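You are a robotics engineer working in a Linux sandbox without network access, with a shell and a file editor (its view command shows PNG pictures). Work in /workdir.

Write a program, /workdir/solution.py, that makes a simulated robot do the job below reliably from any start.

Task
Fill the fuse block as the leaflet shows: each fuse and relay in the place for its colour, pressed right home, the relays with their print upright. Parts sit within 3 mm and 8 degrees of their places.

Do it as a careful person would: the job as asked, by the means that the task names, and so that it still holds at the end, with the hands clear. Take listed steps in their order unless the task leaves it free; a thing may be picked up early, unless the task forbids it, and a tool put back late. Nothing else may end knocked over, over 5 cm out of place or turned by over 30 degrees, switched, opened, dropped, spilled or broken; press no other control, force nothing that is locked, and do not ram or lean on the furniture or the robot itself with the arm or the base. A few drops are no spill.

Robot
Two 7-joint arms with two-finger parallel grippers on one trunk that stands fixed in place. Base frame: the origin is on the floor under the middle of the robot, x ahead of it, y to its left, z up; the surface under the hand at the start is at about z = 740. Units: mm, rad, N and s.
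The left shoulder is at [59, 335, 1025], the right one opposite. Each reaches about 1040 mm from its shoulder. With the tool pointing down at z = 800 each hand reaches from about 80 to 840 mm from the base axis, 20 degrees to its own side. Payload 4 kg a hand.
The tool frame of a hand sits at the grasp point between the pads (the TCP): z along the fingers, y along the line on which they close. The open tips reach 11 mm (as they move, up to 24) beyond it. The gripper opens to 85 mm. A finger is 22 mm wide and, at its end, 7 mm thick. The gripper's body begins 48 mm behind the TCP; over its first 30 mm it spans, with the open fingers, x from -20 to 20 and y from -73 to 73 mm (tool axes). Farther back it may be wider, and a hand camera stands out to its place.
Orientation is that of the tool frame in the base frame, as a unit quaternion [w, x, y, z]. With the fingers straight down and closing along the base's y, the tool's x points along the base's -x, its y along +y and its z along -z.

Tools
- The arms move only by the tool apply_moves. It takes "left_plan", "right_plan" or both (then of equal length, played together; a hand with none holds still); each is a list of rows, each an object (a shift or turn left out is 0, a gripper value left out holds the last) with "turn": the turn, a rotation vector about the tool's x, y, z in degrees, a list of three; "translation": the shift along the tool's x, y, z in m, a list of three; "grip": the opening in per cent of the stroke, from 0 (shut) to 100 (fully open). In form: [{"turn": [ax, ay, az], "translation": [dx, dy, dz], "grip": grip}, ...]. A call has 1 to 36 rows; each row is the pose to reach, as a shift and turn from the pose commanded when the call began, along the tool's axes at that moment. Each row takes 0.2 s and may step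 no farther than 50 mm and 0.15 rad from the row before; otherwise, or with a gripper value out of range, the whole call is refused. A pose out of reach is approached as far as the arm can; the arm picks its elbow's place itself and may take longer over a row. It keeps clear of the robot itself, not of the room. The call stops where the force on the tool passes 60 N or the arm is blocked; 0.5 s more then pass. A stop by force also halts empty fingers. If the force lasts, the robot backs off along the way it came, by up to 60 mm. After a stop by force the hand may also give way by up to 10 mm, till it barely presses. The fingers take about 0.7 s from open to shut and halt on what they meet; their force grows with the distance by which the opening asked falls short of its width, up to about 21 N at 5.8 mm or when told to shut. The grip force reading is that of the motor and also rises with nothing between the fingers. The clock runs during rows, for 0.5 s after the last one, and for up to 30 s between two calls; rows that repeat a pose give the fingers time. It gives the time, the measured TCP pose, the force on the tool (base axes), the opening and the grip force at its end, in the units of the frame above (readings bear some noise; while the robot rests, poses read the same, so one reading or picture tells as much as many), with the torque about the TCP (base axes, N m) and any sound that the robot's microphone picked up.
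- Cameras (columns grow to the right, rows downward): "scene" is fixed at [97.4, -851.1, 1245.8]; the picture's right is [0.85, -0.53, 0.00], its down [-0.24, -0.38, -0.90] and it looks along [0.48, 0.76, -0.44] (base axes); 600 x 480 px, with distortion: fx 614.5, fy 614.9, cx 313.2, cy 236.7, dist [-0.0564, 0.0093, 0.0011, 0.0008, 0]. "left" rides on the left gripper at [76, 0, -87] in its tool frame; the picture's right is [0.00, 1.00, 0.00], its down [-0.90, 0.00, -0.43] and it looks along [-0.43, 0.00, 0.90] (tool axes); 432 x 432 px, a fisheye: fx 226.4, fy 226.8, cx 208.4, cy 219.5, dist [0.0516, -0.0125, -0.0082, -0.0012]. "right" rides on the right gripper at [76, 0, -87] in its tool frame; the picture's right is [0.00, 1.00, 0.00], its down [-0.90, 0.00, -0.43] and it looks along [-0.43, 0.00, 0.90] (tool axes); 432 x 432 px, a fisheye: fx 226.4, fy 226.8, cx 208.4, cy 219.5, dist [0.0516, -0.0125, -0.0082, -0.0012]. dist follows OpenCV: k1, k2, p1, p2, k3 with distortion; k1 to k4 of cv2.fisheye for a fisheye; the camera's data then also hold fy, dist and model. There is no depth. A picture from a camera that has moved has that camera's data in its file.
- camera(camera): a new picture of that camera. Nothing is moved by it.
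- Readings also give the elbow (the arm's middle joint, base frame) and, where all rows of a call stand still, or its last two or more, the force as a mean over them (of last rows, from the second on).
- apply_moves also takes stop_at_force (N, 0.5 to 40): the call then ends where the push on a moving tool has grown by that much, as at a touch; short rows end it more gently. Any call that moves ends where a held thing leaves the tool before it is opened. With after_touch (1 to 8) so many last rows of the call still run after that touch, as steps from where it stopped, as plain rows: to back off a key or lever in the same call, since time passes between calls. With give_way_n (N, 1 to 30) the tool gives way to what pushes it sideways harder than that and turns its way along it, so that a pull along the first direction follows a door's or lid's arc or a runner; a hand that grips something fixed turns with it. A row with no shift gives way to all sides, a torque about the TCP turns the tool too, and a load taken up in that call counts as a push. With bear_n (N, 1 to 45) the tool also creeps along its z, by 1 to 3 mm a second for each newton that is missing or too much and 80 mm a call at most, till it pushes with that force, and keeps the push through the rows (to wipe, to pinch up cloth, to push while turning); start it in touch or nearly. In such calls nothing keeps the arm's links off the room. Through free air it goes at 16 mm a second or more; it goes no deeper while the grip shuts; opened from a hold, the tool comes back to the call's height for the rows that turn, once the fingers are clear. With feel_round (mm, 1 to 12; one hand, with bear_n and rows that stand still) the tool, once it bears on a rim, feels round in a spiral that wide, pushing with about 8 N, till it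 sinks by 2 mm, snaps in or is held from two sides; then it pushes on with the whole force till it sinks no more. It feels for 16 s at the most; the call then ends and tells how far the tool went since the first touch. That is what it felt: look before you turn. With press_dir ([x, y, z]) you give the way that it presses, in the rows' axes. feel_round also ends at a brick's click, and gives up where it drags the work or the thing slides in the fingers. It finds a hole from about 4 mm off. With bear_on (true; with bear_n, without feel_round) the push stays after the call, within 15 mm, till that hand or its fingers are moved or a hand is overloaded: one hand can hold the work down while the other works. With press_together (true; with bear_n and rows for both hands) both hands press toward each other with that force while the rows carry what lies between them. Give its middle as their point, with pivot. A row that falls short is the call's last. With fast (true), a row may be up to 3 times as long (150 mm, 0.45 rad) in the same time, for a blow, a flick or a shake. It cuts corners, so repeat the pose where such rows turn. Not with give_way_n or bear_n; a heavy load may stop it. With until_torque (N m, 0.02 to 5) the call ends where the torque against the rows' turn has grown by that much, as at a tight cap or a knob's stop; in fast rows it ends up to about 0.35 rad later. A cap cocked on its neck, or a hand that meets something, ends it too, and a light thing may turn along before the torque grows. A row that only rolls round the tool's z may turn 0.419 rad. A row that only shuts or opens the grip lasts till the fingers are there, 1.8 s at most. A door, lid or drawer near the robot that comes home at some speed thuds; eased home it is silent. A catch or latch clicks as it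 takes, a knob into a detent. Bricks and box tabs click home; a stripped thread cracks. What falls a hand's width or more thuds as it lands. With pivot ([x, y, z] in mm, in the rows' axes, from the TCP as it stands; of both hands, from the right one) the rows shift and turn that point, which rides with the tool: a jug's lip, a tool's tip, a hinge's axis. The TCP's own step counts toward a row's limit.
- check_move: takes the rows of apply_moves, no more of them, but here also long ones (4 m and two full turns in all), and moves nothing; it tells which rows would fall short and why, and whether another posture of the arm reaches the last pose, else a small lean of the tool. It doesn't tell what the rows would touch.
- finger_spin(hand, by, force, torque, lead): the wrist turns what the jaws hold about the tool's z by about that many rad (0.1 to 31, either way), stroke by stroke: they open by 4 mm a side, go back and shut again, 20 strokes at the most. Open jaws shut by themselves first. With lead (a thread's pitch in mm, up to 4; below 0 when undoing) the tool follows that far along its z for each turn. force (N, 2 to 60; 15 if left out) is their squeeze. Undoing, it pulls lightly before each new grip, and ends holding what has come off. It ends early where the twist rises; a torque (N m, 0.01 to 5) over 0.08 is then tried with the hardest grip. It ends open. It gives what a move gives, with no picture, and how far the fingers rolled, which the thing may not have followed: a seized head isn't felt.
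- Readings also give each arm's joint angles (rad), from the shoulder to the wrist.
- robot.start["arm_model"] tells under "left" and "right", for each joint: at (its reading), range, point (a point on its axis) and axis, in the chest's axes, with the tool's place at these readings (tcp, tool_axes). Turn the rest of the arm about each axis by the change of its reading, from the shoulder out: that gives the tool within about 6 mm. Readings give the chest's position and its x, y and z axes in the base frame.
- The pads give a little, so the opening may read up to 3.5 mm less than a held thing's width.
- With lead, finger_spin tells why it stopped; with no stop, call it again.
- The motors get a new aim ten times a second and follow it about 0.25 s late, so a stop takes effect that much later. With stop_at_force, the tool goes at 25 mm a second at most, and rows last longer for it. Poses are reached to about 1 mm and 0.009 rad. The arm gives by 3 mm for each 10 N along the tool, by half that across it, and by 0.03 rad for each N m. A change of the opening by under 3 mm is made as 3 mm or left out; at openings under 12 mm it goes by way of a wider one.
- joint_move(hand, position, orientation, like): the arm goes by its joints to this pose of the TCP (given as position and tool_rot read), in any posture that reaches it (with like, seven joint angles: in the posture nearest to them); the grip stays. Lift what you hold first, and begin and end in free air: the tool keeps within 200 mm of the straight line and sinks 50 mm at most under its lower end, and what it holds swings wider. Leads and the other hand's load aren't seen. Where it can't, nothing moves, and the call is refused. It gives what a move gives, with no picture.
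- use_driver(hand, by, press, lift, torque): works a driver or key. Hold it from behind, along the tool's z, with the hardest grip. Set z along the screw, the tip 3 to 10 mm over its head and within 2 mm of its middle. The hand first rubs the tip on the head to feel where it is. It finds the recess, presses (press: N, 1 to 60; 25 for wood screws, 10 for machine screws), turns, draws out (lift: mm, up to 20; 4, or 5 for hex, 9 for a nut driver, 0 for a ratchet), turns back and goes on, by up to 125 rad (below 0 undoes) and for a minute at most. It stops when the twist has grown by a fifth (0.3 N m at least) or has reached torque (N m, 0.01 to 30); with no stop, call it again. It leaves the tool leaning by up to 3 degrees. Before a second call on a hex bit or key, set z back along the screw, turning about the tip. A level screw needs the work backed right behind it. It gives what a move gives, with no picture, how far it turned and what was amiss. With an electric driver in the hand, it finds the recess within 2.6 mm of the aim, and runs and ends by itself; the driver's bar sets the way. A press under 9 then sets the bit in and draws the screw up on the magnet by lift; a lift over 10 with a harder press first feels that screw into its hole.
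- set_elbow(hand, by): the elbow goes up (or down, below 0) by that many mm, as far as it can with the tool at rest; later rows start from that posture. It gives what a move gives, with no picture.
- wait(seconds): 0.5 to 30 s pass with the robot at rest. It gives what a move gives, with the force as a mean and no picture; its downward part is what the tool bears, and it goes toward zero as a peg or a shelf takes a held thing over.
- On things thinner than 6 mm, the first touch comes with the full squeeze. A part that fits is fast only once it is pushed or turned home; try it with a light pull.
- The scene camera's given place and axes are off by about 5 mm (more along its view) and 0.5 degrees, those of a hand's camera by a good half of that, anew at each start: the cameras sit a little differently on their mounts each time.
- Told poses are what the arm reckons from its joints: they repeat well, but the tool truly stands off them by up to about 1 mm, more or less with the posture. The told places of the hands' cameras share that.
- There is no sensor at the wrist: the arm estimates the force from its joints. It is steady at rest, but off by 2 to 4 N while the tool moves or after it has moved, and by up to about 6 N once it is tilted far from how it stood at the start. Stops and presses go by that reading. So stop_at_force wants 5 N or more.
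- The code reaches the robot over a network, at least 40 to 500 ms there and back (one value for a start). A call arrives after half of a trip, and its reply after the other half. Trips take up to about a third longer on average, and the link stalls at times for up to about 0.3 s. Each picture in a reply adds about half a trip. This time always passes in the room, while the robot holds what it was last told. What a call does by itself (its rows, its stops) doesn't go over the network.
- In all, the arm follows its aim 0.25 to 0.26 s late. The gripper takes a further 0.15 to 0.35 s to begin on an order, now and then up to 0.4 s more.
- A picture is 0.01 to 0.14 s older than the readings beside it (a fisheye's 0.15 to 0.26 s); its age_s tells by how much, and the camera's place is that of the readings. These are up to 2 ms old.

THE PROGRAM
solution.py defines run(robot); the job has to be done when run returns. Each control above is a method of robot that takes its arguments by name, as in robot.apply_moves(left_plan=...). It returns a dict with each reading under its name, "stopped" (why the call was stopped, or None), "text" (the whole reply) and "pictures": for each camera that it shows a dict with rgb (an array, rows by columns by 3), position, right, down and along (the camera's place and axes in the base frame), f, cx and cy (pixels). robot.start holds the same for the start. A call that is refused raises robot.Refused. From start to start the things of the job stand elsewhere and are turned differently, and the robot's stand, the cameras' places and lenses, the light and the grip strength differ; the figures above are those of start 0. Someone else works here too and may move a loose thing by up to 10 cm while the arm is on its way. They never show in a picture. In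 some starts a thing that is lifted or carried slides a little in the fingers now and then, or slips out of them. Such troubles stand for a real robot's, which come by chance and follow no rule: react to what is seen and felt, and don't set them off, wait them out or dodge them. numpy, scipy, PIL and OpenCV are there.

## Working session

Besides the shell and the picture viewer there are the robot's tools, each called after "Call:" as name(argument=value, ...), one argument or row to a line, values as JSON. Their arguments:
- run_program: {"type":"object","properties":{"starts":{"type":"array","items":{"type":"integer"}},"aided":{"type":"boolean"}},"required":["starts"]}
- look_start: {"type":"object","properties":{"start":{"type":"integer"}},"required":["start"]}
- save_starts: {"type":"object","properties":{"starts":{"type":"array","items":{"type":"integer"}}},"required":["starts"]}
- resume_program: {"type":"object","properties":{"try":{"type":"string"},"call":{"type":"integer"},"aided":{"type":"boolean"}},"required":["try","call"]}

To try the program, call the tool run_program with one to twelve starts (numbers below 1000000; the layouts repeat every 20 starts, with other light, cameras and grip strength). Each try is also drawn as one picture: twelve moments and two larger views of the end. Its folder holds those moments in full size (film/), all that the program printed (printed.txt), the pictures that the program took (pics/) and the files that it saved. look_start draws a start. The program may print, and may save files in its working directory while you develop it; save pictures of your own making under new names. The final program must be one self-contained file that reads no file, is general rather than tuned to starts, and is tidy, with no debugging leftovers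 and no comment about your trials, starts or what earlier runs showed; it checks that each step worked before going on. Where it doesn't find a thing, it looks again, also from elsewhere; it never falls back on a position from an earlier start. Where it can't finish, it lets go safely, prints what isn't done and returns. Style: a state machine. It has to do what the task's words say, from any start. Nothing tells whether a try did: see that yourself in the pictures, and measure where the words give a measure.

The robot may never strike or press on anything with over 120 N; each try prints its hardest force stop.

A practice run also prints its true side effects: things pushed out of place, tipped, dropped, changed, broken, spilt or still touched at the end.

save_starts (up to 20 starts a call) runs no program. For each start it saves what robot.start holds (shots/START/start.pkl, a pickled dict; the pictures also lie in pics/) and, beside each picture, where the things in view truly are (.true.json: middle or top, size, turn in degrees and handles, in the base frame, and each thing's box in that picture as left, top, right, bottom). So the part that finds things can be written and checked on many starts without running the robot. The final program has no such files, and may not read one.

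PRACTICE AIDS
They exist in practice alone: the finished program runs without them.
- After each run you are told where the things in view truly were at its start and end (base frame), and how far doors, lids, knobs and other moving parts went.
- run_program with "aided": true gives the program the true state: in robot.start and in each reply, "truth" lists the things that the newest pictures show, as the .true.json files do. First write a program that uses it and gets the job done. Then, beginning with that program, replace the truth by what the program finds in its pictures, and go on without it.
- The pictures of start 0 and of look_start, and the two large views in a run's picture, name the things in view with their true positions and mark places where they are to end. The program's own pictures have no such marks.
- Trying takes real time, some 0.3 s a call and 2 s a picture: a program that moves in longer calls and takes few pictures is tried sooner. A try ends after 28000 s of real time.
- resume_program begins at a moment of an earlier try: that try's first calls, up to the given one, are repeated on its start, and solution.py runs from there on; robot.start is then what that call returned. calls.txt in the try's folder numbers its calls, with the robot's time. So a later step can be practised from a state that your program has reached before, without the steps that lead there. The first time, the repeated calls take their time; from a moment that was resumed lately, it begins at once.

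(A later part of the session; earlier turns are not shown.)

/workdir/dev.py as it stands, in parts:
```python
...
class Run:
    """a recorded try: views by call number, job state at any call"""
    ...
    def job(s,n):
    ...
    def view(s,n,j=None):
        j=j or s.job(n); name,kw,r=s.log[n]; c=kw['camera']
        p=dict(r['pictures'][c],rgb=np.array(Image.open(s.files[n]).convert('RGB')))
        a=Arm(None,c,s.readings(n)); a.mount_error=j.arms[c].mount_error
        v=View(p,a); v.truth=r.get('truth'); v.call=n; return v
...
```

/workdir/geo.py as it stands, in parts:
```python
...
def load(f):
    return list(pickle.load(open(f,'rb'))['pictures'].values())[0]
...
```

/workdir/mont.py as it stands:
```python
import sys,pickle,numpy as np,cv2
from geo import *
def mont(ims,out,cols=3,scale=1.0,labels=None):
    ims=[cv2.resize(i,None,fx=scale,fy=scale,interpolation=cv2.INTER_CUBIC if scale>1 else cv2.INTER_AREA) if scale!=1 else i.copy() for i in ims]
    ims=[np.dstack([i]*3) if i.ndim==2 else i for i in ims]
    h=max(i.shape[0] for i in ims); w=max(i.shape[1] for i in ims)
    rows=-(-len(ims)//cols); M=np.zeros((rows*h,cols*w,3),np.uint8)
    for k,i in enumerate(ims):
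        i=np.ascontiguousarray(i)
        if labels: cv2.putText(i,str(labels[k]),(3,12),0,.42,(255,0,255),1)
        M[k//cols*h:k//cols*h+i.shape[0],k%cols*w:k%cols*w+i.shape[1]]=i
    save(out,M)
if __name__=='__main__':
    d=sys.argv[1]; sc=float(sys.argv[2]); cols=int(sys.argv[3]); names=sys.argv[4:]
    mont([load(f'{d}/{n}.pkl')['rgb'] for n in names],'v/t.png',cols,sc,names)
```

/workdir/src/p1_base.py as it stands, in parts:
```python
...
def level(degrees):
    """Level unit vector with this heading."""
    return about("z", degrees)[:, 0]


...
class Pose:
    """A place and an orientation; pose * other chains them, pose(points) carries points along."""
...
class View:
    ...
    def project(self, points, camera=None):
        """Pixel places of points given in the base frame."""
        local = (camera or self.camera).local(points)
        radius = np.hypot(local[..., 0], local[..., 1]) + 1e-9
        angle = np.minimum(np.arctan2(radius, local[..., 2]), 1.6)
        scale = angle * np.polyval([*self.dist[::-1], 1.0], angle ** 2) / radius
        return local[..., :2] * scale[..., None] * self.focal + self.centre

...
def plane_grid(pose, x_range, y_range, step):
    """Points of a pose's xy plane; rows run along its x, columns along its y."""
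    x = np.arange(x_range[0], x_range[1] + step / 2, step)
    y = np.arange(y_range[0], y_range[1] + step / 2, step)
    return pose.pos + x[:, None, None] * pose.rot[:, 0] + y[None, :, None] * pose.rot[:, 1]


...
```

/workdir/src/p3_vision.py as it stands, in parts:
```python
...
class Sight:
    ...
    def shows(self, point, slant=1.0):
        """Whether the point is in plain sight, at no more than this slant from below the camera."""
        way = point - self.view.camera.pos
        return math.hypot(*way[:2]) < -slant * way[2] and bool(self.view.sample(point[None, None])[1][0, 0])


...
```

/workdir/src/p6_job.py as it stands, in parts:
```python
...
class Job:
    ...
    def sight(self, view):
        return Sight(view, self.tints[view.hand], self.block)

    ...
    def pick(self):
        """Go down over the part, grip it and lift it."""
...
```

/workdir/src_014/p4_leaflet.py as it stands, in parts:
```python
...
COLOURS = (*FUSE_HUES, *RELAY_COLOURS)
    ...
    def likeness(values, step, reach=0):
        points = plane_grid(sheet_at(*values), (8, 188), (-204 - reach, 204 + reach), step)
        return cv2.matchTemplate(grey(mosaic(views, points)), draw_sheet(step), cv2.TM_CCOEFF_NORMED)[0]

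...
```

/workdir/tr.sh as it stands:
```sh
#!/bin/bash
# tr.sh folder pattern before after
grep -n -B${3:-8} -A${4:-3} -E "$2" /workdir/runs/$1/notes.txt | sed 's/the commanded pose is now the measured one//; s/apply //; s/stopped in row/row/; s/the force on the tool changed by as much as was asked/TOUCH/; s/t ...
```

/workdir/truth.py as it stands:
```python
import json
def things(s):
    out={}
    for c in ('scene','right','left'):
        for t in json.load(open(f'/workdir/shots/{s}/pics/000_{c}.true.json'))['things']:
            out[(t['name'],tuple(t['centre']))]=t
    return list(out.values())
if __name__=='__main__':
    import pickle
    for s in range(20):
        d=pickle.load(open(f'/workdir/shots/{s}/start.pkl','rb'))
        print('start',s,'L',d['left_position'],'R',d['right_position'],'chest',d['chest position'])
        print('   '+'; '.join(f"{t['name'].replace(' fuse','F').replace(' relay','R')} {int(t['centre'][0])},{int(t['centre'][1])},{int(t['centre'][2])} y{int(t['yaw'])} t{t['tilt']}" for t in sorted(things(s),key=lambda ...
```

```bash
cd /workdir && export OMP_NUM_THREADS=1 OPENBLAS_NUM_THREADS=1 && ls runs && cat t26.py | head -40 && cat > t32.py <<'E'
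from dev import *
import sys
out=[]
for f in sorted(glob.glob('runs/01[245]_start*')):
    try: r=Run('/workdir/'+f)
    except Exception as e: print(f,e); continue
    st=[(n,name) for name,n,_ in r.states]
    sv=[i for i,(n,name) in enumerate(st) if name=='survey']
    if not sv or sv[0]+1>=len(st): continue
    a,b=st[sv[0]][0],st[sv[0]+1][0]
    try: j=r.job(b+1)
    except Exception as e: print(f,'job',e); continue
    for n in r.files:
        if not a<n<=b: continue
        v=r.view(n,j); s=j.sight(v)
        for t in v.truth or []:
            nm=t['name'].split()
            if nm[-1] not in('fuse','relay'): continue
            c=np.array(t['centre']); 
            if t['tilt']>60:
                P=c-level(t['yaw'])*6; P[2]=t['foot_top_z'][1]-.5; rad=5
            else: P=c.copy(); P[2]=t['foot_top_z'][1]-.5; rad=2
            if not s.shows(P,1.1): continue
            px=v.project(plane_grid(Pose(P),(-rad,rad),(-rad,rad),rad/2))
            raw=np.median(s.pick(v.rgb.astype('float32'),px),(0,1)); bb=np.median(s.pick(s.balanced,px),(0,1))
            out.append((f[5:],n,nm[0],t['tilt']>60,raw,bb,{k:float(s.pick(l,px).mean()) for k,l in s.likeness.items()},j.tints[v.hand]))
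    print(f,len(out),flush=True)
pickle.dump(out,open('v/colours.pkl','wb'))
E
python3 t32.py
```

```text
002_start5
003_start0
004_start0
005_start0
006_start0
007_start0
008_start0
009_start1
009_start13
009_start9
010_start0
010_start1
010_start2
010_start3
010_start4
010_start5
010_start6
010_start7
010_start8
010_start9
011_start10
011_start11
011_start12
011_start13
011_start14
011_start15
011_start16
011_start17
011_start18
011_start19
012_start1
012_start19
012_start5
012_start9
013_start19
014_start0
014_start19
014_start2
014_start3
014_start4
014_start6
014_start7
014_start8
015_start1
015_start10
015_start11
015_start13
015_start15
015_start16
015_start5
015_start9
from dev import *
# colour margins at approach, and seated checks at verify
def paints(part,sights,pose):
    cols=[c for c in COLOURS if kind_of(c)==part.kind]
    return {c:float(part.model.evidence(c,sights,pose.pos[None],pose.rot[None])[2,0]) for c in cols}
ims=[];labs=[];fk=[]
for f in sorted(glob.glob(f'/workdir/runs/{sys.argv[1]}_*')):
    R=Run(f); out=[];out2=[]
    rd=dict(R.log[0][2]); arms={h:Arm(None,h,rd) for h in HANDS}
    for name,kw,r in R.log[1::7]:
        if name!='camera' and 'refused' not in r:
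            rd.update(r); fk+=[a.chain.forward(a.angles)[0].pos-a.pose.pos for a in arms.values()]
    for k,(name,n,snap) in enumerate(R.states):
        if name=='pick':
            j=R.job(n+1); cams=[m for m in range(n-3,n+1) if R.log[m][0]=='camera']
            S=[j.sight(R.view(m,j)) for m in cams]; p=paints(j.part,S,j.part.pose); c=j.part.colour
            out.append(f"{c[:3]} {p[c]:.2f}/{max(v for o,v in p.items() if o!=c):.2f}")
        if name=='verify' and n+1<len(R.log):
            j=R.job(n+1); v=R.view(n+1,j); S=[j.sight(v)]; c=j.part.colour; seat=j.seat(j.socket,v.hand)
            p=paints(j.part,S,seat); m=Model([j.part.model.body])
            pose,sc=climb(lambda a,b:m.score(c,S,a,b),seat,np.eye(6)[:2],6)
            e=[n2 for n2 in range(14) if n2 not in j.filled and n2!=j.socket and SOCKETS[n2][0]==j.part.kind and S[0].shows(j.seat(n2).pos)]
            se=max([climb(lambda a,b:m.score(c,S,a,b),j.seat(n2,v.hand),np.eye(6)[:2],6)[1] for n2 in e],default=-9)
            out2.append(f"{c[:3]} {p[c]:.2f}/{max(v for o,v in p.items() if o!=c):.2f} s{sc:.2f} e{se:.2f}")
            ims.append(zoom(v,seat.pos,60,2,[(m,pose)])); labs.append(f'{f[-2:]} {c} {sc:.2f}')
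    print(f[-7:],'|'.join(out)); print('   ','|'.join(out2))
mont(ims[::3],'v/t.png',6,1,labs[::3]); print(np.abs(fk).max(0),np.std(fk,0))
runs/012_start1 79
runs/012_start19 160
runs/012_start5 239
runs/012_start9 310
runs/014_start0 396
runs/014_start19 477
runs/014_start2 552
runs/014_start3 632
runs/014_start4 716
runs/014_start6 793
runs/014_start7 881
runs/014_start8 963
runs/015_start1 1041
runs/015_start10 1119
runs/015_start11 1191
runs/015_start13 1273
runs/015_start15 1356
runs/015_start16 1426
runs/015_start5 1507
runs/015_start9 1578
```

```bash
cd /workdir && export OMP_NUM_THREADS=1 OPENBLAS_NUM_THREADS=1 && cat > t33.py <<'E'
from dev import *
D=pickle.load(open('v/colours.pkl','rb'))
for c in COLOURS:
    d=[x for x in D if x[2]==c]
    l=np.array([x[6][c] for x in d])
    print(c,len(d),'low',(l<.4).sum(),'clipped',sum(x[4].max()>250 for x in d))
    for x in [x for x in d if x[6][c]<.4][::1 if c in('yellow',) else 2][:24]:
        print('   ',x[0],x[1],'lying' if x[3] else 'stand',np.round(x[4]),cv2.cvtColor(x[5][None,None].astype('float32'),cv2.COLOR_RGB2HSV)[0,0],{k:round(v,1) for k,v in x[6].items() if v>.2})
E
python3 t33.py | cut -c1-150
```

```text
yellow 213 low 34 clipped 69
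    012_start1 53 lying [255. 255. 189.] [59.04  0.29  1.57] {}
    012_start19 55 lying [255. 253. 155.] [68.98  0.33  1.86] {}
    012_start5 47 lying [176. 166. 108.] [53.11  0.32  1.18] {'yellow': 0.4}
    012_start5 49 lying [158. 136.  94.] [40.57  0.38  1.2 ] {'yellow': 0.3, 'metal': 0.3, 'white': 0.2}
    012_start5 55 lying [233. 208.  92.] [56.01  0.52  1.42] {'yellow': 0.4, 'metal': 0.3, 'white': 0.3}
    012_start9 43 lying [255. 255. 174.] [70.42  0.33  1.23] {}
    012_start9 49 lying [255. 242. 113.] [61.57  0.54  1.37] {'yellow': 0.3}
    012_start9 51 lying [255. 255. 141.] [66.55  0.45  1.2 ] {}
    012_start9 53 lying [255. 255. 158.] [68.3   0.39  1.19] {}
    014_start19 55 lying [255. 254. 157.] [69.67  0.33  1.87] {}
    014_start3 41 lying [247. 235. 161.] [47.45  0.35  1.7 ] {}
    014_start4 41 lying [255. 233. 164.] [48.85  0.29  1.62] {}
    015_start1 60 lying [255. 255. 217.] [57.17  0.18  1.37] {}
    015_start10 43 lying [254. 248. 187.] [82.34  0.17  1.35] {'metal': 0.2, 'white': 0.4}
    015_start10 51 lying [252. 246. 193.] [75.55  0.15  1.17] {'white': 0.2}
    015_start10 53 lying [245. 238. 140.] [66.43  0.36  1.17] {}
    015_start10 55 stand [242. 218. 170.] [59.63  0.16  1.25] {'white': 0.3}
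    015_start10 67 lying [249. 243. 122.] [62.44  0.48  1.28] {}
    015_start13 51 lying [234. 224. 146.] [59.87  0.31  1.48] {}
    015_start13 55 lying [238. 236. 175.] [65.05  0.23  1.37] {}
    015_start15 48 lying [255. 246. 161.] [62.47  0.27  1.59] {}
    015_start15 58 lying [255. 253. 118.] [64.49  0.49  1.27] {}
    015_start15 70 lying [255. 250.  90.] [62.64  0.61  1.26] {}
    015_start5 57 lying [139. 125.  87.] [46.61  0.28  1.08] {}
green 217 low 49 clipped 7
    012_start1 55 lying [214. 253. 226.] [124.64   0.15   1.42] {'white': 0.3}
    012_start19 63 lying [172. 214. 154.] [124.95   0.23   1.3 ] {'green': 0.2}
    012_start9 43 stand [214. 239. 211.] [144.76   0.15   1.44] {'white': 0.4}
    012_start9 49 stand [210. 217. 197.] [124.31   0.12   1.63] {'metal': 0.4, 'white': 0.8}
    014_start0 48 lying [231. 244. 206.] [125.73   0.1    1.77] {'metal': 0.6, 'white': 1.0}
    014_start0 52 stand [168. 186. 148.] [141.8    0.16   1.4 ] {'white': 0.4}
    014_start0 56 stand [181. 197. 162.] [140.26   0.17   1.48] {'white': 0.3}
    014_start0 64 stand [220. 241. 207.] [154.77   0.13   1.66] {'metal': 0.3, 'white': 0.6}
    014_start19 63 lying [169. 211. 151.] [125.11   0.23   1.29] {'green': 0.2}
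    014_start2 45 stand [164. 181. 146.] [142.25   0.15   1.69] {'metal': 0.2, 'white': 0.6}
    014_start2 49 stand [142. 153. 126.] [120.95   0.11   1.31] {'metal': 0.4, 'white': 0.8}
    014_start2 57 stand [192. 206. 177.] [131.84   0.1    1.59] {'metal': 0.5, 'white': 0.8}
    014_start3 47 stand [140. 162. 136.] [126.44   0.13   1.39] {'white': 0.5}
    014_start3 55 stand [206. 236. 209.] [139.31   0.13   1.71] {'metal': 0.3, 'white': 0.7}
    014_start7 61 lying [ 84. 150.  88.] [121.18   0.38   1.  ] {'green': 0.3, 'metal': 0.4, 'grey': 0.3, 'white': 0.2}
    014_start8 43 stand [206. 226. 194.] [136.94   0.11   1.64] {'metal': 0.5, 'white': 0.8}
    014_start8 49 stand [171. 190. 162.] [124.39   0.11   1.62] {'metal': 0.5, 'white': 0.9}
    015_start1 62 lying [245. 255. 254.] [108.54   0.04   1.26] {'metal': 1.0, 'grey': 0.2, 'white': 1.0}
    015_start11 62 stand [142. 164. 138.] [130.3    0.17   1.95] {}
    015_start11 70 stand [173. 193. 169.] [131.11   0.13   1.73] {'metal': 0.2, 'white': 0.5}
    015_start16 50 stand [172. 195. 157.] [135.83   0.17   1.49] {}
    015_start16 58 stand [214. 231. 198.] [144.92   0.12   1.58] {'metal': 0.4, 'white': 0.8}
    015_start5 59 lying [119. 147. 109.] [128.8    0.23   1.34] {'green': 0.3}
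    015_start9 47 stand [238. 255. 241.] [147.13   0.13   1.41] {'metal': 0.4, 'white': 0.7}
orange 231 low 28 clipped 59
    012_start1 53 lying [255. 224. 206.] [30.52  0.21  1.61] {'wood': 0.3}
    012_start19 51 lying [255. 209. 160.] [29.69  0.28  1.4 ] {'wood': 0.6}
    012_start9 55 stand [231. 165. 140.] [21.78  0.35  1.29] {'wood': 0.9}
    014_start0 48 lying [147. 116.  95.] [23.32  0.26  0.94] {'orange': 0.3, 'metal': 0.2, 'grey': 0.2}
    014_start0 52 lying [163. 130.  87.] [25.26  0.3   1.14] {'metal': 0.4, 'white': 0.4}
    014_start0 56 lying [127. 118.  93.] [63.26  0.22  0.82] {'wood': 0.4, 'metal': 0.5, 'white': 0.3}
    014_start6 55 stand [200. 141. 118.] [19.54  0.39  1.43] {'wood': 0.8}
    015_start1 60 lying [255. 251. 235.] [49.01  0.12  1.45] {'metal': 0.4, 'white': 0.6}
    015_start10 53 lying [246. 239. 231.] [204.59   0.11   1.33] {'metal': 0.6, 'white': 0.9}
    015_start10 57 lying [254. 203. 155.] [34.17  0.26  1.19] {'wood': 0.6}
    015_start15 62 lying [255. 241. 193.] [62.04  0.12  1.46] {'metal': 0.2, 'white': 0.6}
    015_start16 58 stand [227. 163. 127.] [21.13  0.39  1.19] {'wood': 1.0}
    015_start9 51 stand [246. 173. 130.] [26.05  0.46  1.3 ] {'orange': 0.3, 'wood': 0.7}
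    015_start9 55 stand [239. 194. 175.] [25.75  0.27  1.15] {'wood': 0.5}
red 275 low 38 clipped 44
    012_start1 57 lying [255. 194. 198.] [2.62 0.24 1.56] {}
    012_start19 47 stand [249. 180. 161.] [357.68   0.23   1.57] {}
    012_start19 55 stand [251. 204. 183.] [3.4  0.14 1.8 ] {'white': 0.4}
    012_start19 61 stand [252. 208. 186.] [356.29   0.11   1.52] {'metal': 0.4, 'white': 0.6}
    012_start9 61 lying [255. 222. 223.] [12.95  0.11  1.16] {'metal': 0.5, 'grey': 0.3, 'white': 0.4}
    014_start19 49 stand [216. 163. 145.] [0.19 0.21 1.54] {}
    014_start19 57 stand [251. 200. 180.] [4.99 0.17 1.68] {'white': 0.3}
    014_start2 43 stand [197. 153. 136.] [1.67 0.21 1.59] {}
    014_start2 47 stand [190. 142. 129.] [2.07 0.23 1.75] {}
    014_start2 55 stand [204. 144. 133.] [356.84   0.27   1.66] {'red': 0.3}
    014_start6 57 lying [238. 178. 174.] [4.55 0.23 1.7 ] {}
    014_start7 49 stand [184. 153. 140.] [1.41 0.22 1.41] {}
    014_start7 57 stand [203. 165. 158.] [0.28 0.23 1.82] {}
    014_start8 55 lying [252. 181. 171.] [3.95 0.29 1.95] {'red': 0.3}
    015_start1 68 lying [255. 208. 211.] [9.09 0.21 1.53] {}
    015_start10 51 stand [241. 179. 165.] [351.55   0.18   1.36] {}
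    015_start10 59 stand [243. 174. 164.] [351.51   0.2    1.27] {}
    015_start15 56 lying [255. 190. 172.] [1.74 0.22 1.61] {}
    015_start9 57 lying [255. 247. 249.] [49.63  0.03  1.14] {'metal': 0.9, 'grey': 0.7, 'white': 0.6}
blue 206 low 33 clipped 11
    012_start1 59 lying [186. 205. 255.] [222.37   0.24   1.37] {'blue': 0.3}
    012_start19 49 stand [179. 179. 188.] [224.42   0.22   1.5 ] {}
    012_start19 57 stand [208. 210. 221.] [221.95   0.22   1.69] {}
    012_start19 61 stand [220. 228. 240.] [219.26   0.21   1.7 ] {}
    014_start19 47 stand [202. 204. 218.] [225.77   0.24   1.59] {'blue': 0.2}
    014_start19 53 lying [214. 224. 254.] [224.79   0.25   1.57] {'blue': 0.4}
    014_start19 57 stand [197. 204. 219.] [221.03   0.23   1.66] {}
    014_start19 61 stand [219. 224. 238.] [220.9    0.22   1.73] {}
    014_start2 49 stand [140. 141. 151.] [225.17   0.2    1.4 ] {}
    014_start2 57 stand [158. 165. 178.] [222.05   0.22   1.7 ] {'blue': 0.2}
    014_start4 53 lying [205. 211. 235.] [225.22   0.18   1.66] {}
    014_start7 49 stand [158. 175. 191.] [227.43   0.21   1.51] {}
    014_start7 53 stand [217. 243. 254.] [213.6    0.14   1.84] {'white': 0.5}
    014_start7 57 lying [201. 221. 245.] [228.07   0.16   1.86] {'white': 0.2}
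    015_start1 66 lying [205. 226. 255.] [209.82   0.16   1.23] {'metal': 0.3, 'white': 0.4}
    015_start10 65 stand [217. 220. 240.] [218.73   0.24   1.45] {'blue': 0.3}
    015_start9 61 lying [197. 214. 255.] [214.73   0.23   1.19] {'blue': 0.4}
grey 220 low 3 clipped 0
    012_start5 85 lying [153. 152. 146.] [238.97   0.01   1.25] {'metal': 1.0, 'grey': 0.3, 'white': 1.0}
    015_start5 97 lying [174. 173. 165.] [232.28   0.01   1.24] {'metal': 1.0, 'grey': 0.3, 'white': 1.0}
white 216 low 0 clipped 59
```

```bash
cd /workdir && grep -v '^   \[' runs/015_start15/notes.txt | cut -c1-200 | head -30; ./tr.sh 015_start15 "fingers shut" 12 2 260 | head -50
```

```text
find_block t0 n0 
calibrate t21.3 n7 
read_leaflet t35.9 n17 
calibrate t51.2 n25 
TROUBLE the right arm has no posture for [ 349. -380.  884.]
recover t51.2 n25 
find_block t51.2 n25 
calibrate t69.6 n33 
survey t94.1 n45 
choose t155.3 n94 
approach t155.3 n94 yellow s2 at [313.6 143.5 744.3] pins [10.  2. -1.] sc 1.81 pass left cost 1.2 op 41.0 h 10
pick t196.9 n100 yellow s2 at [313.  143.6 744.3] pins [10.  2. -1.] sc 2.45 pass left cost 1.2 op 41.0 h 10
hand_over t202.6 n103 yellow s2 at [313.  143.6 744.3] pins [10.  2. -1.] sc 2.45 held [-5.5 -0.  20.4] [57.  0.  3.]
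inspect t224.8 n116 yellow s2 at [313.  143.6 744.3] pins [10.  2. -1.] sc 2.45 held [ 0.1  0.  20. ] [-0.  0. 57.]
insert t226.6 n119 yellow s2 at [313.  143.6 744.3] pins [10.  2. -1.] sc 2.45 held [ 0.1  0.  20. ] [-0.  0. 57.]
verify t250.6 n129 yellow s2 at [313.  143.6 744.3] pins [10.  2. -1.] sc 2.45
seated 2 1.78
choose t250.6 n130 
approach t250.6 n130 yellow s8 at [283.3 315.9 744.3] pins [ -2. -10.  -1.] sc 1.99 pass left cost 1.2 op 41.0 h -102
pick t267.1 n137 yellow s8 at [282.9 315.8 744.3] pins [ -2. -10.  -1.] sc 2.71 pass left cost 1.2 op 41.0 h -103
TROUBLE the fingers shut to 0.0 mm on the yellow fuse
recover t271.4 n139 yellow s8 at [282.9 315.8 744.3] pins [ -2. -10.  -1.] sc 2.71
search t274.3 n141 yellow s8 at [282.9 315.8 744.3] pins [ -2. -10.  -1.] sc 2.71
choose t294.3 n152 
approach t294.3 n152 yellow s8 at [282.8 316.2 744.3] pins [ -2. -10.  -1.] sc 2.12 pass left cost 1.2 op 41.0 h -103
pick t327.7 n158 yellow s8 at [282.6 316.1 744.3] pins [ -2. -10.  -1.] sc 2.62 pass left cost 1.2 op 41.0 h -102
TROUBLE the fingers shut to 0.0 mm on the yellow fuse
recover t332.6 n160 yellow s8 at [282.6 316.1 744.3] pins [ -2. -10.  -1.] sc 2.62
search t335.4 n162 yellow s8 at [282.6 316.1 744.3] pins [ -2. -10.  -1.] sc 2.62
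choose t356.0 n173 
148-choose t250.6 n130 
149-approach t250.6 n130 yellow s8 at [283.3 315.9 744.3] pins [ -2. -10.  -1.] sc 1.99 pass left cost 1.2 op 41.0 h -102
150-   [131] r 14 t 254.5 p [348.3, -378.3, 885.7] F [-0.2, 1.9, 0.6] op 17.6 q [-0.07, 0.21, 0.1, 2.24, -0.03, 0.69, 0.2] 
151-   [132] joint l 0 t 262.1 p [293.8, 363.9, 860.2] F [0.0, 0.6, 0.7] op 38.5 q [-0.21, 0.18, -0.08, 2.42, 0.03, 0.54, 1.9] 
152-   [133] l 2 t 263.2 p [292.9, 363.9, 822.7] F [-0.3, 0.5, 1.4] op 41.1 q [-0.16, 0.3, -0.02, 2.48, 0.02, 0.36, 1.91] 
153-   [134] camera left
154-   [135] l 3 t 265.0 p [281.8, 309.8, 814.6] F [-0.9, 0.5, 1.0] op 41.1 q [0.08, 0.32, -0.01, 2.53, 0.02, 0.3, 1.68] 
155-   [136] camera left
156-   [137] l 2 t 267.1 p [281.8, 310.0, 805.2] F [-1.3, 1.4, 1.6] op 41.1 q [-0.2, 0.38, -0.37, 2.53, 0.52, 0.28, 1.16] 
157-pick t267.1 n137 yellow s8 at [282.9 315.8 744.3] pins [ -2. -10.  -1.] sc 2.71 pass left cost 1.2 op 41.0 h -103
158-   [138] l 10 stop_at_force t 269.9 p [283.6, 309.7, 777.4] F [-1.9, 0.7, 0.6] op 41.1 q [-0.75, 1.18, -1.5, 2.53, 1.39, 1.21, 0.06] 
159-   [139] l 1 t 271.4 p [283.5, 309.7, 777.4] F [-2.0, 0.6, 0.6] op 0.0 q [-0.75, 1.18, -1.5, 2.53, 1.39, 1.21, 0.06] 
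160:TROUBLE the fingers shut to 0.0 mm on the yellow fuse
161-recover t271.4 n139 yellow s8 at [282.9 315.8 744.3] pins [ -2. -10.  -1.] sc 2.71
162-   [140] l 1 t 272.8 p [283.5, 309.7, 777.4] F [-2.0, 0.7, 0.6] op 9.9 q [-0.75, 1.18, -1.5, 2.53, 1.39, 1.21, 0.06] 
--
175-   [152] camera left
176-choose t294.3 n152 
177-approach t294.3 n152 yellow s8 at [282.8 316.2 744.3] pins [ -2. -10.  -1.] sc 2.12 pass left cost 1.2 op 41.0 h -103
178-   [153] joint l 0 t 321.5 p [293.9, 364.0, 859.5] F [-0.1, 0.8, 0.8] op 84.7 q [-0.21, 0.18, -0.07, 2.42, 0.03, 0.54, 1.91] 
179-   [154] l 2 t 323.1 p [293.6, 363.6, 823.4] F [0.3, 0.9, 1.4] op 41.6 q [-0.16, 0.3, -0.02, 2.48, 0.02, 0.37, 1.92] 
180-   [155] camera left
181-   [156] l 3 t 324.9 p [281.3, 310.4, 814.7] F [0.5, 1.9, 0.5] op 41.6 q [0.08, 0.32, -0.01, 2.52, 0.02, 0.3, 1.69] 
182-   [157] camera left
183-   [158] l 2 t 327.7 p [281.4, 310.3, 804.3] F [-0.8, 1.6, 1.3] op 41.6 q [-0.23, 0.39, -0.39, 2.53, 0.55, 0.28, 1.11] 
184-pick t327.7 n158 yellow s8 at [282.6 316.1 744.3] pins [ -2. -10.  -1.] sc 2.62 pass left cost 1.2 op 41.0 h -102
185-   [159] l 10 stop_at_force t 330.5 p [283.6, 309.9, 777.2] F [-0.4, 1.4, 0.8] op 41.6 q [-0.75, 1.18, -1.5, 2.53, 1.39, 1.21, 0.04] 
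186-   [160] l 1 t 332.6 p [283.6, 310.0, 777.3] F [-0.4, 1.4, 0.8] op 0.0 q [-0.75, 1.18, -1.5, 2.53, 1.39, 1.21, 0.04] 
187:TROUBLE the fingers shut to 0.0 mm on the yellow fuse
188-recover t332.6 n160 yellow s8 at [282.6 316.1 744.3] pins [ -2. -10.  -1.] sc 2.62
189-   [161] l 1 t 333.9 p [283.6, 310.0, 777.3] F [-0.4, 1.4, 0.8] op 9.9 q [-0.75, 1.18, -1.5, 2.53, 1.39, 1.21, 0.04] 
--
202-   [173] camera left
203-choose t356.0 n173 
204-approach t356.0 n173 yellow s8 at [283.  315.8 744.3] pins [ -2. -10.  -1.] sc 1.71 pass left cost 1.2 op 41.0 h -103
205-   [174] joint l 0 t 385.6 p [293.4, 363.6, 859.3] F [-0.6, 1.2, -0.1] op 85.1 q [-0.18, 0.18, -0.04, 2.43, 0.02, 0.53, 1.92] 
206-   [175] l 2 t 387.2 p [293.4, 363.9, 822.6] F [-0.1, 1.2, 1.4] op 40.7 q [-0.18, 0.3, -0.04, 2.48, 0.03, 0.36, 1.92] 
207-   [176] camera left
208-   [177] l 3 t 389.1 p [281.4, 309.9, 814.4] F [-0.4, 1.2, 0.9] op 40.7 q [0.06, 0.32, -0.03, 2.53, 0.03, 0.3, 1.68] 
209-   [178] camera left
210-   [179] l 2 t 391.2 p [282.0, 310.1, 805.1] F [0.1, 1.2, 1.9] op 40.7 q [-0.21, 0.39, -0.37, 2.53, 0.49, 0.29, 1.18] 
211-pick t391.2 n179 yellow s8 at [282.9 316.1 744.3] pins [ -2. -10.  -1.] sc 2.60 pass left cost 1.2 op 41.0 h -103
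212-   [180] l 10 stop_at_force t 394.1 p [283.3, 309.5, 777.4] F [-0.9, 0.0, 0.8] op 40.7 q [-0.75, 1.18, -1.5, 2.53, 1.39, 1.21, 0.06] 
213-   [181] l 1 t 395.6 p [283.2, 309.6, 777.5] F [-0.9, 0.1, 0.8] op 0.0 q [-0.75, 1.18, -1.5, 2.53, 1.39, 1.21, 0.07] 
214:TROUBLE the fingers shut to 0.0 mm on the yellow fuse
215-recover t395.6 n181 yellow s8 at [282.9 316.1 744.3] pins [ -2. -10.  -1.] sc 2.60
216-   [182] l 1 t 396.9 p [283.2, 309.6, 777.5] F [-1.0, 0.0, 0.8] op 9.9 q [-0.75, 1.18, -1.5, 2.53, 1.39, 1.21, 0.07] 
--
229-   [194] camera left
230-choose t419.4 n194 
```

```bash
cd /workdir && cat t7.py | head -50; for s in 1 5 10 11 13 16; do echo "== $s"; grep -E "TROUBLE|REFUSED|^rolls|^pressed" runs/015_start$s/notes.txt | cut -c1-250; grep "^seated" runs/015_start$s/notes.txt | awk '{printf "%s:%s ",$2,$3}'; echo; done
```

```text
from dev import *
def sights_of(s):
    V,B=survey(s); S=[]
    tint={h:table_tint([v for v in V if v.hand==h],B[h]) for h in HANDS}
    return [Sight(v,tint[v.hand]) for v in V],B
def area_of(B):
    b=B['left']; A=plane_grid(Pose([*b.pos[:2],740]),(-236,220),(-480,600),2.0); L=b.local(A)
    return A,~((L[...,0]>95)&(np.abs(L[...,1])<190))&~((np.abs(L[...,0]+4)<64)&(np.abs(L[...,1])<142))
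def trueparts(t):
    c=np.array(t['centre'],float); out=[]
    for flip in ([0] if t['tilt']<80 or t['tilt']==87 else [0,180]):
        pins=-(about('z',t['yaw']+flip)@about('y',-t['tilt']))[:,2]
        out.append((c-pins*(6.2 if 'fuse' in t['name'] else 5.9),pins))
    return out
def draw(im,view,model,pose,col,k=1,off=(0,0)):
    eye=pose.local(view.camera.pos)[None]; vis=~model.hidden(model.points,eye)[0]
    for p in view.project(pose(model.points[vis])): cv2.circle(im,tuple(np.round(((p-off+.5)*k-.5)).astype(int)),1,col,-1)
def crop(sight,part,r=32,k=4,extra=()):
    v=sight.view; c=np.round(v.project(part.pose.pos)).astype(int)
    im=cv2.resize(gam(cv2.getRectSubPix(v.rgb,(2*r+1,2*r+1),tuple(map(float,c)))),None,fx=k,fy=k,interpolation=cv2.INTER_CUBIC)
    for p in (part,*extra): draw(im,v,p.model,p.pose,(255,0,255),k,c-r)
    return im
if __name__=='__main__':
  for s in map(int,sys.argv[1:]):
    t0=time.time(); S,B=sights_of(s); S=S[6:20]+S[22:]; A,W=area_of(B); t1=time.time()
    st=find_stands(S,A); t2=time.time()
    sp=colour_spots(S,A,W,[*FUSE_HUES,*RELAY_COLOURS]); t3=time.time()
    T=[t for t in things(s) if t['name'].split()[1] in('fuse','relay')]
    ims=[];lab=[];hit=set();false=[];res=[]
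    for c,p,l in sp:
        ns=nearest_sights(S,p)
        if not ns: continue
        part=fit_part(c,ns,p,740); ev=part.model.evidence(c,ns,part.pose.pos[None],part.pose.rot[None])[:,0]
        d,i,pos,pins=min(((np.linalg.norm(q-part.pose.pos),i,q,pins) for i,t in enumerate(T) if t['name'].startswith(c) for q,pins in trueparts(t)),key=lambda x:x[0])
        ang=np.degrees(np.arccos(np.clip(pins@part.pins,-1,1))); res.append((part,d<15))
        txt=f'{c} l{l:.2f} s{part.score:.2f} e{ev[0]/ev[1]:.2f} p{ev[2]:.2f} n{len(ns)}'
        if d>15: false.append(txt)
        else:
            hit.add(i)
            if d>3 or ang>7 or part.score<1.2: print('   ',txt,part.pose.pos-pos,round(ang),T[i]['centre'],T[i]['tilt']); ims.append(crop(ns[0],part)); lab.append(txt)
    print('==',s,'times',round(t1-t0,1),round(t2-t1,1),round(t3-t2,1),round(time.time()-t3,1),'stands',[int(m.body[0,1]) for m,p in st],'missed',[(t['name'],t['centre']) for i,t in enumerate(T) if i not in hit],'worst true',round(min(p.score for p,ok in res if ok),2),'best false',max(false,key=lambda t:float(t.split()[2][1:]),default=''),flush=True)
    pickle.dump(([(p.colour,p.pose.pos,p.pose.rot,p.score,ok) for p,ok in res],[(STANDS.index(m),p.pos,p.rot) for m,p in st]),open(f'v/parts{s}.pkl','wb'))
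    if ims: mont(ims,f'v/bad{s}.png',6,1,lab)
== 1
TROUBLE the right arm has no posture for [ 398. -428.  884.]
TROUBLE the part has slipped out of the fingers
TROUBLE the part has slipped out of the fingers
rolls [105.  93. 136.  79.]
rolls [ 94.  90. 133.  76.]
rolls [ 93.  84. 126.  66.]
pressed 1.6000000000000227
rolls [ 88.  78. 118.  65.]
2:1.68 8:1.69 0:1.13 10:1.24 3:1.64 7:1.71 4:1.41 9:1.43 1:1.26 11:1.32 6:1.06 12:1.32 13:1.5 2:1.16 8:1.74 0:1.19 10:1.19 3:1.1 7:1.58 4:1.17 9:1.32 1:1.17 11:1.38 6:1.69 12:1.79 5:1.77 13:1.69 
== 5
TROUBLE the right arm has no posture for [ 348. -430.  884.]
rolls [ 99.  87. 130.  73.]
rolls [103.  99. 139.  80.]
rolls [136.  77. 108.  87.]
rolls [ 77.  71. 116.  57.]
pressed 4.7999999999999545
TROUBLE the white relay isn't home
rolls [133.  77. 106.  86.]
2:1.7 8:1.68 0:1.16 10:1.21 3:1.53 7:1.68 4:1.36 9:1.36 1:1.23 11:1.3 6:1.07 12:1.32 5:0.82 13:1.05 2:1.18 8:1.53 0:1.17 10:1.23 3:1.06 7:1.5 4:1.16 9:1.4 1:1.09 11:1.41 6:1.62 12:1.66 5:1.85 13:1.56 
== 10
TROUBLE the orange fuse wasn't felt
rolls [ 74.  63. 107.  50.]
rolls [ 80.  65. 106.  49.]
rolls [52. 95. 40. 73.]
rolls [ 76.  66. 112.  53.]
2:1.8 8:1.7 0:1.2 10:1.29 3:1.72 7:1.83 4:1.37 9:1.49 1:1.24 11:1.44 6:0.96 12:1.23 13:1.33 5:1.04 2:0.91 8:1.49 0:1.19 10:1.31 3:0.89 7:1.55 4:1.13 9:1.42 1:1.19 11:1.43 6:1.5 12:1.74 13:1.67 5:1.78 
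== 11
TROUBLE the right arm has no posture for [ 398. -429.  885.]
TROUBLE the part has slipped out of the fingers
rolls [102.  97. 138.  81.]
rolls [106.  99. 141.  83.]
rolls [ 85.  75. 120.  60.]
rolls [ 80.  74. 117.  58.]
2:1.76 8:1.79 0:1.22 10:1.3 3:1.6 7:1.8 4:1.42 9:1.41 1:1.33 11:1.38 6:1.2 12:1.48 5:1.35 13:1.57 2:1.38 8:1.56 0:1.32 10:1.26 3:1.57 7:1.74 4:1.37 9:1.51 1:1.16 11:1.45 6:1.56 12:1.74 5:1.85 13:1.8 
== 13
   [100] REFUSED joint_move it found no way there; nothing moved
TROUBLE a move of the right arm was refused: it found no way there; nothing moved
rolls [103.  98. 138.  82.]
rolls [108. 101. 142.  89.]
rolls [ 73.  65. 108.  50.]
rolls [ 86.  78. 120.  61.]
8:1.62 2:1.8 0:1.11 10:1.31 7:1.75 3:1.66 9:1.27 4:1.48 1:1.37 11:1.4 6:1.17 12:1.48 5:1.22 13:1.68 8:1.51 2:1.21 0:1.12 10:1.24 7:1.68 3:1.13 9:1.4 4:1.18 1:1.02 11:1.39 6:1.52 12:1.65 5:1.85 13:1.74 
== 16
TROUBLE the fingers shut to 0.0 mm on the blue fuse
TROUBLE the part has slipped out of the fingers
TROUBLE the part has slipped out of the fingers
rolls [107.  65.  78.  50.]
rolls [ 87.  69. 109.  54.]
rolls [ 63. 106.  50.  75.]
rolls [ 87.  77. 120.  63.]
2:1.73 8:1.74 0:1.23 10:1.3 3:1.55 7:1.71 4:1.43 9:1.42 1:1.31 11:1.32 6:1.37 12:1.51 13:1.65 5:1.25 2:1.3 8:1.53 0:1.3 10:1.29 3:1.31 7:1.72 4:1.27 9:1.46 1:1.11 11:1.4 6:1.59 12:1.73 13:1.94 5:1.83 
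```

```bash
cd /workdir && ./tr.sh 015_start5 "^pressed" 26 30 210 | sed 's/ q \[[^]]*\]//' 
```

```text
736-   [613] r 1 t 1149.7 p [364.4, -34.0, 815.7] F [-0.6, 0.0, 1.6] op 36.8 
737-   [614] r 3 t 1150.9 p [364.8, -52.1, 846.1] F [-0.5, 0.5, 0.8] op 36.8 
738-inspect t1150.9 n614 white s13 at [ 574.6 -296.5  754.3] pins [  3. -10.  -0.] sc 1.78 held [ 0.3 -0.  19.2] [ 0.  0. 57.]
739-   [615] camera right
740-   [616] r 3 t 1152.1 p [364.8, -74.2, 804.5] F [-0.5, 1.0, 1.6] op 36.8 
741-   [617] camera right
742-rolls [ 77.  71. 116.  57.]
743-insert t1152.1 n617 white s13 at [ 574.6 -296.5  754.3] pins [  3. -10.  -0.] sc 1.78 held [ 0.3  0.  19.2] [ 0.  0. 57.]
744-   [618] r 12 t 1155.8 p [350.7, -429.7, 884.0] F [-0.6, 0.7, 0.4] op 36.8 
745-   [619] l 2 t 1156.8 p [364.5, -3.4, 847.2] F [0.5, 1.9, -2.3] op 28.0 
746-   [620] joint l 0 t 1161.0 p [437.4, -66.4, 861.5] F [-0.3, -1.2, -1.1] op 28.0 
747-   [621] joint l 0 t 1163.0 p [474.5, -98.0, 866.6] F [0.7, -2.0, 1.0] op 28.0 
748-   [622] joint l 0 t 1165.0 p [511.4, -129.5, 856.9] F [-0.1, -1.0, 1.9] op 28.0 
749-   [623] l 2 t 1165.9 p [511.1, -129.1, 845.0] F [1.3, -0.2, 1.0] op 28.0 
750-   [624] l 3 t 1167.1 p [510.8, -128.9, 822.4] F [0.7, -0.6, 0.2] op 28.0 
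751-   [625] l 3 bear_n t 1184.8 p [511.9, -130.3, 809.5] F [-8.3, 10.4, 12.3] op 28.0  the left tool went since the first touch=[0.5, -0.7, -3.5]
752-   [626] l 1 t 1186.6 p [511.8, -130.3, 809.5] F [0.2, -0.7, 2.0] op 36.8 
753-   [627] l 4 t 1188.0 p [514.7, -135.8, 860.7] F [-1.6, -0.7, 1.9] op 36.8 
754-   [628] l 2 t 1188.9 p [511.1, -129.6, 877.3] F [-0.7, -1.1, 2.2] op 36.8 
755-press t1188.9 n628 white s13 at [ 574.6 -296.5  754.3] pins [  3. -10.  -0.] sc 1.78
756-   [629] joint l 0 t 1198.7 p [509.4, -129.0, 859.8] F [0.4, -0.7, 1.2] op 36.8 
757-   [630] l 2 t 1200.2 p [509.6, -129.0, 848.4] F [0.7, -0.8, 0.5] op 0.0 
758-   [631] l 8 stop_at_force t 1202.3 p [509.1, -128.5, 828.4] F [-0.2, -1.1, 3.0] op 0.0 row 8 (left hand): TOUCH; 
759-   [632] l 3 bear_n t 1203.5 p [509.2, -128.6, 828.0] F [-5.9, 5.6, 25.5] op 0.0 
760-   [633] l 4 t 1204.8 p [509.2, -128.9, 871.0] F [-0.5, -2.1, 1.0] op 0.0 
761-   [634] l 2 t 1205.8 p [508.9, -129.0, 888.1] F [0.9, -1.8, 1.4] op 0.0 
762:pressed 4.7999999999999545
763-TROUBLE the white relay isn't home
764-recover t1205.8 n634 white s13 at [ 574.6 -296.5  754.3] pins [  3. -10.  -0.] sc 1.78
765-search t1205.8 n634 white s13 at [ 574.6 -296.5  754.3] pins [  3. -10.  -0.] sc 1.78
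766-   [635] l 15 t 1209.4 p [345.4, 390.1, 884.7] F [0.3, -1.2, 2.0] op 0.0 
767-   [636] joint r 0 t 1213.0 p [404.1, -49.2, 874.8] F [1.3, 0.3, -0.5] op 36.8 
768-   [637] r 1 t 1214.6 p [404.0, -49.6, 874.7] F [0.7, 0.4, 1.1] op 85.2 
769-   [638] camera right
770-   [639] r 3 t 1215.9 p [479.4, -49.2, 873.7] F [-0.2, -0.2, -0.4] op 85.2 
771-   [640] camera right
772-   [641] r 3 t 1217.3 p [479.6, -129.9, 874.6] F [0.3, 1.6, 0.7] op 85.2 
773-   [642] camera right
774-   [643] r 3 t 1218.6 p [403.5, -129.5, 874.7] F [1.1, -0.6, 0.6] op 85.2 
775-   [644] camera right
776-   [645] r 3 t 1219.9 p [404.1, -209.2, 874.5] F [0.8, 1.2, 0.8] op 85.2 
777-   [646] camera right
778-   [647] r 3 t 1221.3 p [479.3, -209.5, 873.8] F [-1.0, 0.7, 0.9] op 85.2 
779-   [648] camera right
780-choose t1221.3 n648 
781-approach t1221.3 n648 white s13 at [ 507.1 -131.3  791.4] pins [  0.  -0. -10.] sc 1.59 insert right cost 0.3 op 40.0 h 0
782-   [649] r 4 t 1228.1 p [452.4, -131.7, 868.6] F [1.1, 0.4, 1.1] op 40.0 
783-   [650] camera right
784-   [651] r 3 t 1229.4 p [507.0, -131.6, 860.0] F [0.2, 0.8, 1.1] op 40.0 
785-   [652] camera right
786-   [653] r 2 t 1230.9 p [507.4, -131.2, 850.6] F [0.4, 0.4, 1.9] op 40.0 
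787-pick t1230.9 n653 white s13 at [ 507.1 -131.3  791.7] pins [ -0.   0. -10.] sc 1.56 insert right cost 0.3 op 40.0 h 0
788-   [654] r 10 stop_at_force t 1233.5 p [507.4, -131.2, 810.6] F [-0.2, 0.8, 1.9] op 40.0 
789-   [655] r 1 t 1234.7 p [507.4, -130.1, 811.1] F [0.5, 2.1, 1.6] op 28.4 
790-   [656] r 4 t 1236.0 p [507.3, -131.0, 855.9] F [-0.3, 0.7, -0.3] op 28.4 
791-show t1236.0 n656 white s13 at [ 507.1 -131.3  791.7] pins [ -0.   0. -10.] sc 1.56 held [-0.3  0.  18.9] [ 0.  0. 57.]
792-   [657] joint r 0 t 1237.8 p [471.4, -106.7, 862.3] F [0.2, -0.4, 0.8] op 28.4 
```

```bash
cd /workdir && ./tr.sh 015_start1 "^pressed" 22 2 210 | sed 's/ q \[[^]]*\]//'; ./tr.sh 015_start10 "wasn't felt" 12 26 210 | sed 's/ q \[[^]]*\]//'
```

```text
800-   [668] r 3 t 1172.5 p [414.4, -74.2, 804.3] F [0.5, 1.0, 1.4] op 36.8 
801-   [669] camera right
802-rolls [ 93.  84. 126.  66.]
803-insert t1172.5 n669 white s5 at [ 349.7 -187.3  754.1] pins [ 4. -9. -0.] sc 1.85 held [ 0.1  0.  19.1] [ 0.  0. 57.]
804-   [670] r 12 t 1175.9 p [399.3, -430.6, 883.9] F [0.5, -1.0, -0.7] op 36.8 
805-   [671] l 2 t 1176.8 p [414.3, -3.8, 847.7] F [0.3, 1.5, -1.6] op 28.1 
806-   [672] joint l 0 t 1181.0 p [456.8, -40.1, 860.9] F [-0.7, -0.2, -1.0] op 28.1 
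807-   [673] joint l 0 t 1183.0 p [478.8, -58.4, 863.7] F [-2.0, 0.1, -2.2] op 28.1 
808-   [674] joint l 0 t 1184.9 p [499.8, -75.5, 856.7] F [1.0, 1.7, 1.8] op 28.1 
809-   [675] l 2 t 1185.8 p [500.3, -75.9, 844.6] F [0.4, 0.8, 0.9] op 28.1 
810-   [676] l 3 t 1187.0 p [500.4, -75.7, 822.2] F [-0.4, 0.5, 1.5] op 28.1 
811-   [677] l 3 bear_n t 1204.5 p [500.8, -76.2, 810.8] F [-5.1, 7.7, 10.5] op 28.1  the left tool went since the first touch=[0.5, -0.6, -3.4]
812-   [678] l 1 t 1206.1 p [500.7, -76.1, 810.8] F [0.6, -0.8, -0.5] op 36.8 
813-   [679] l 4 t 1207.5 p [502.1, -80.0, 861.3] F [0.8, -0.3, 0.2] op 36.8 
814-   [680] l 2 t 1208.4 p [500.7, -75.8, 877.1] F [-1.4, 1.8, -1.0] op 36.8 
815-press t1208.4 n680 white s5 at [ 349.7 -187.3  754.1] pins [ 4. -9. -0.] sc 1.85
816-   [681] joint l 0 t 1218.1 p [501.2, -76.2, 860.2] F [-0.8, 0.6, 0.7] op 36.8 
817-   [682] l 2 t 1219.1 p [500.9, -75.9, 847.9] F [-1.3, -0.6, 2.5] op 0.0 
818-   [683] l 8 stop_at_force t 1221.2 p [500.6, -75.7, 828.0] F [0.2, 0.3, 5.4] op 0.0 row 8 (left hand): TOUCH; 
819-   [684] l 3 bear_n t 1222.4 p [500.8, -77.0, 824.6] F [-5.4, 5.3, 23.2] op 0.0  heard=snap
820-   [685] l 4 t 1223.7 p [500.9, -76.1, 872.0] F [0.4, 0.2, 0.1] op 0.0 
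821-   [686] l 2 t 1224.7 p [500.0, -75.9, 887.6] F [-0.1, 0.3, 1.9] op 0.0 
822:pressed 1.6000000000000227
823-choose t1224.7 n686 
824-approach t1224.7 n686 white s13 at [ 609.2 -299.6  754.1] pins [ 8. -6.  0.] sc 1.52 pass right cost 1.3 op 40.0 h -37
297-seated 3 1.72
298-choose t430.0 n254 
299-approach t430.0 n254 orange s7 at [532.1 159.4 744.6] pins [ 3. 10. -1.] sc 1.93 drag left cost 12.2 op 0.0 h -15
300-   [255] r 14 t 434.6 p [451.4, -479.8, 884.6] F [-0.5, 0.2, -0.9] op 18.4 
301-   [256] joint l 0 t 437.3 p [478.8, 173.9, 859.7] F [3.0, 1.0, 1.1] op 38.1 
302-   [257] l 2 t 438.8 p [479.1, 173.9, 830.9] F [0.9, 0.7, 0.8] op 0.0 
303-   [258] camera left
304-   [259] l 3 t 440.1 p [532.2, 159.9, 822.8] F [-2.0, -0.5, 0.3] op 0.0 
305-   [260] camera left
306-   [261] l 2 t 442.3 p [532.2, 159.7, 813.2] F [0.6, 1.2, 1.6] op 0.0 
307-drag t442.3 n261 orange s7 at [532.3 159.  744.6] pins [ 3. 10. -1.] sc 2.64 drag left cost 12.2 op 0.0 h -15
308-   [262] l 12 stop_at_force t 445.3 p [531.8, 159.5, 766.6] F [1.4, 0.9, 3.0] op 0.0 
309:TROUBLE the orange fuse wasn't felt
310-recover t445.3 n262 orange s7 at [532.3 159.  744.6] pins [ 3. 10. -1.] sc 2.64
311-   [263] l 1 t 446.5 p [532.3, 159.3, 767.1] F [1.4, 0.8, 1.9] op 10.0 
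312-   [264] l 4 t 447.9 p [532.3, 159.3, 821.9] F [0.6, -1.1, 0.8] op 10.0 
313-search t447.9 n264 orange s7 at [532.3 159.  744.6] pins [ 3. 10. -1.] sc 2.64
314-   [265] l 6 t 449.7 p [427.8, 77.6, 874.4] F [0.8, 1.0, 1.5] op 85.3 
315-   [266] camera left
316-   [267] l 3 t 451.2 p [502.9, 78.6, 873.1] F [-0.4, 1.2, 1.4] op 85.3 
317-   [268] camera left
318-   [269] l 3 t 452.6 p [502.5, 158.7, 874.2] F [1.4, -2.0, 0.0] op 85.3 
319-   [270] camera left
320-   [271] l 3 t 454.0 p [426.6, 158.0, 874.8] F [1.7, 0.6, -0.1] op 85.3 
321-   [272] camera left
322-   [273] l 3 t 455.4 p [426.7, 238.1, 875.3] F [2.4, -2.3, 0.6] op 85.3 
323-   [274] camera left
324-   [275] l 3 t 456.8 p [501.5, 238.6, 874.4] F [0.1, 0.2, 0.2] op 85.3 
325-   [276] camera left
326-choose t456.8 n276 
327-approach t456.8 n276 orange s7 at [459.4 116.  744.6] pins [ 3. 10. -1.] sc 1.44 pass left cost 1.3 op 41.0 h 75
328-   [277] joint l 0 t 483.9 p [447.3, 68.8, 860.3] F [0.6, 0.7, -0.8] op 85.3 
329-   [278] l 2 t 485.4 p [446.6, 68.9, 822.6] F [0.8, -0.5, 0.3] op 41.3 
330-   [279] camera left
331-   [280] l 3 t 486.8 p [461.2, 121.9, 815.0] F [-0.8, -1.0, 1.0] op 41.3 
332-   [281] camera left
333-   [282] l 2 t 488.1 p [460.2, 122.1, 805.1] F [-0.2, 1.7, 1.6] op 41.3 
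334-pick t488.1 n282 orange s7 at [458.7 116.  744.6] pins [ 3. 10. -1.] sc 2.49 pass left cost 1.3 op 41.0 h 75
335-   [283] l 10 stop_at_force t 490.7 p [460.3, 121.8, 764.7] F [0.3, -1.1, 1.6] op 41.3 
```

```bash
cd /workdir && cat t30.py; python3 t30.py 015 | cut -c1-220 | head -150
```

```text
from dev import *
import collections
C=collections.Counter()
for f in sorted(sum([glob.glob(f'/workdir/runs/{a}_*') for a in sys.argv[1:]],[])):
    R=Run(f)
    for n,(name,kw,r) in enumerate(R.log):
        if 'feel_round' in kw:
            h='left' if 'left_plan' in kw else 'right'; went=[v for k,v in r.items() if 'went' in k]
            C[(r['stopped'] or '').split('):')[-1][:200],r.get('heard')]+=1
            if 'snap' not in r.get('heard','') : print(f[-8:],n,went,r['time']-R.log[n-1][2]['time'],r[h+'_contact_force'],r['stopped'])
for k,v in C.items(): print(v,k)
print(went)
5_start1 677 [[0.5, -0.6, -3.4]] 17.5 [-5.1, 7.7, 10.5] None
5_start5 625 [[0.5, -0.7, -3.5]] 17.700000000000045 [-8.3, 10.4, 12.3] None
85 (' it sank and bears again, or is held from two sides; the commanded pose is now the measured one', 'snap')
2 ('', None)
[[0.0, -0.7, -9.2]]
```

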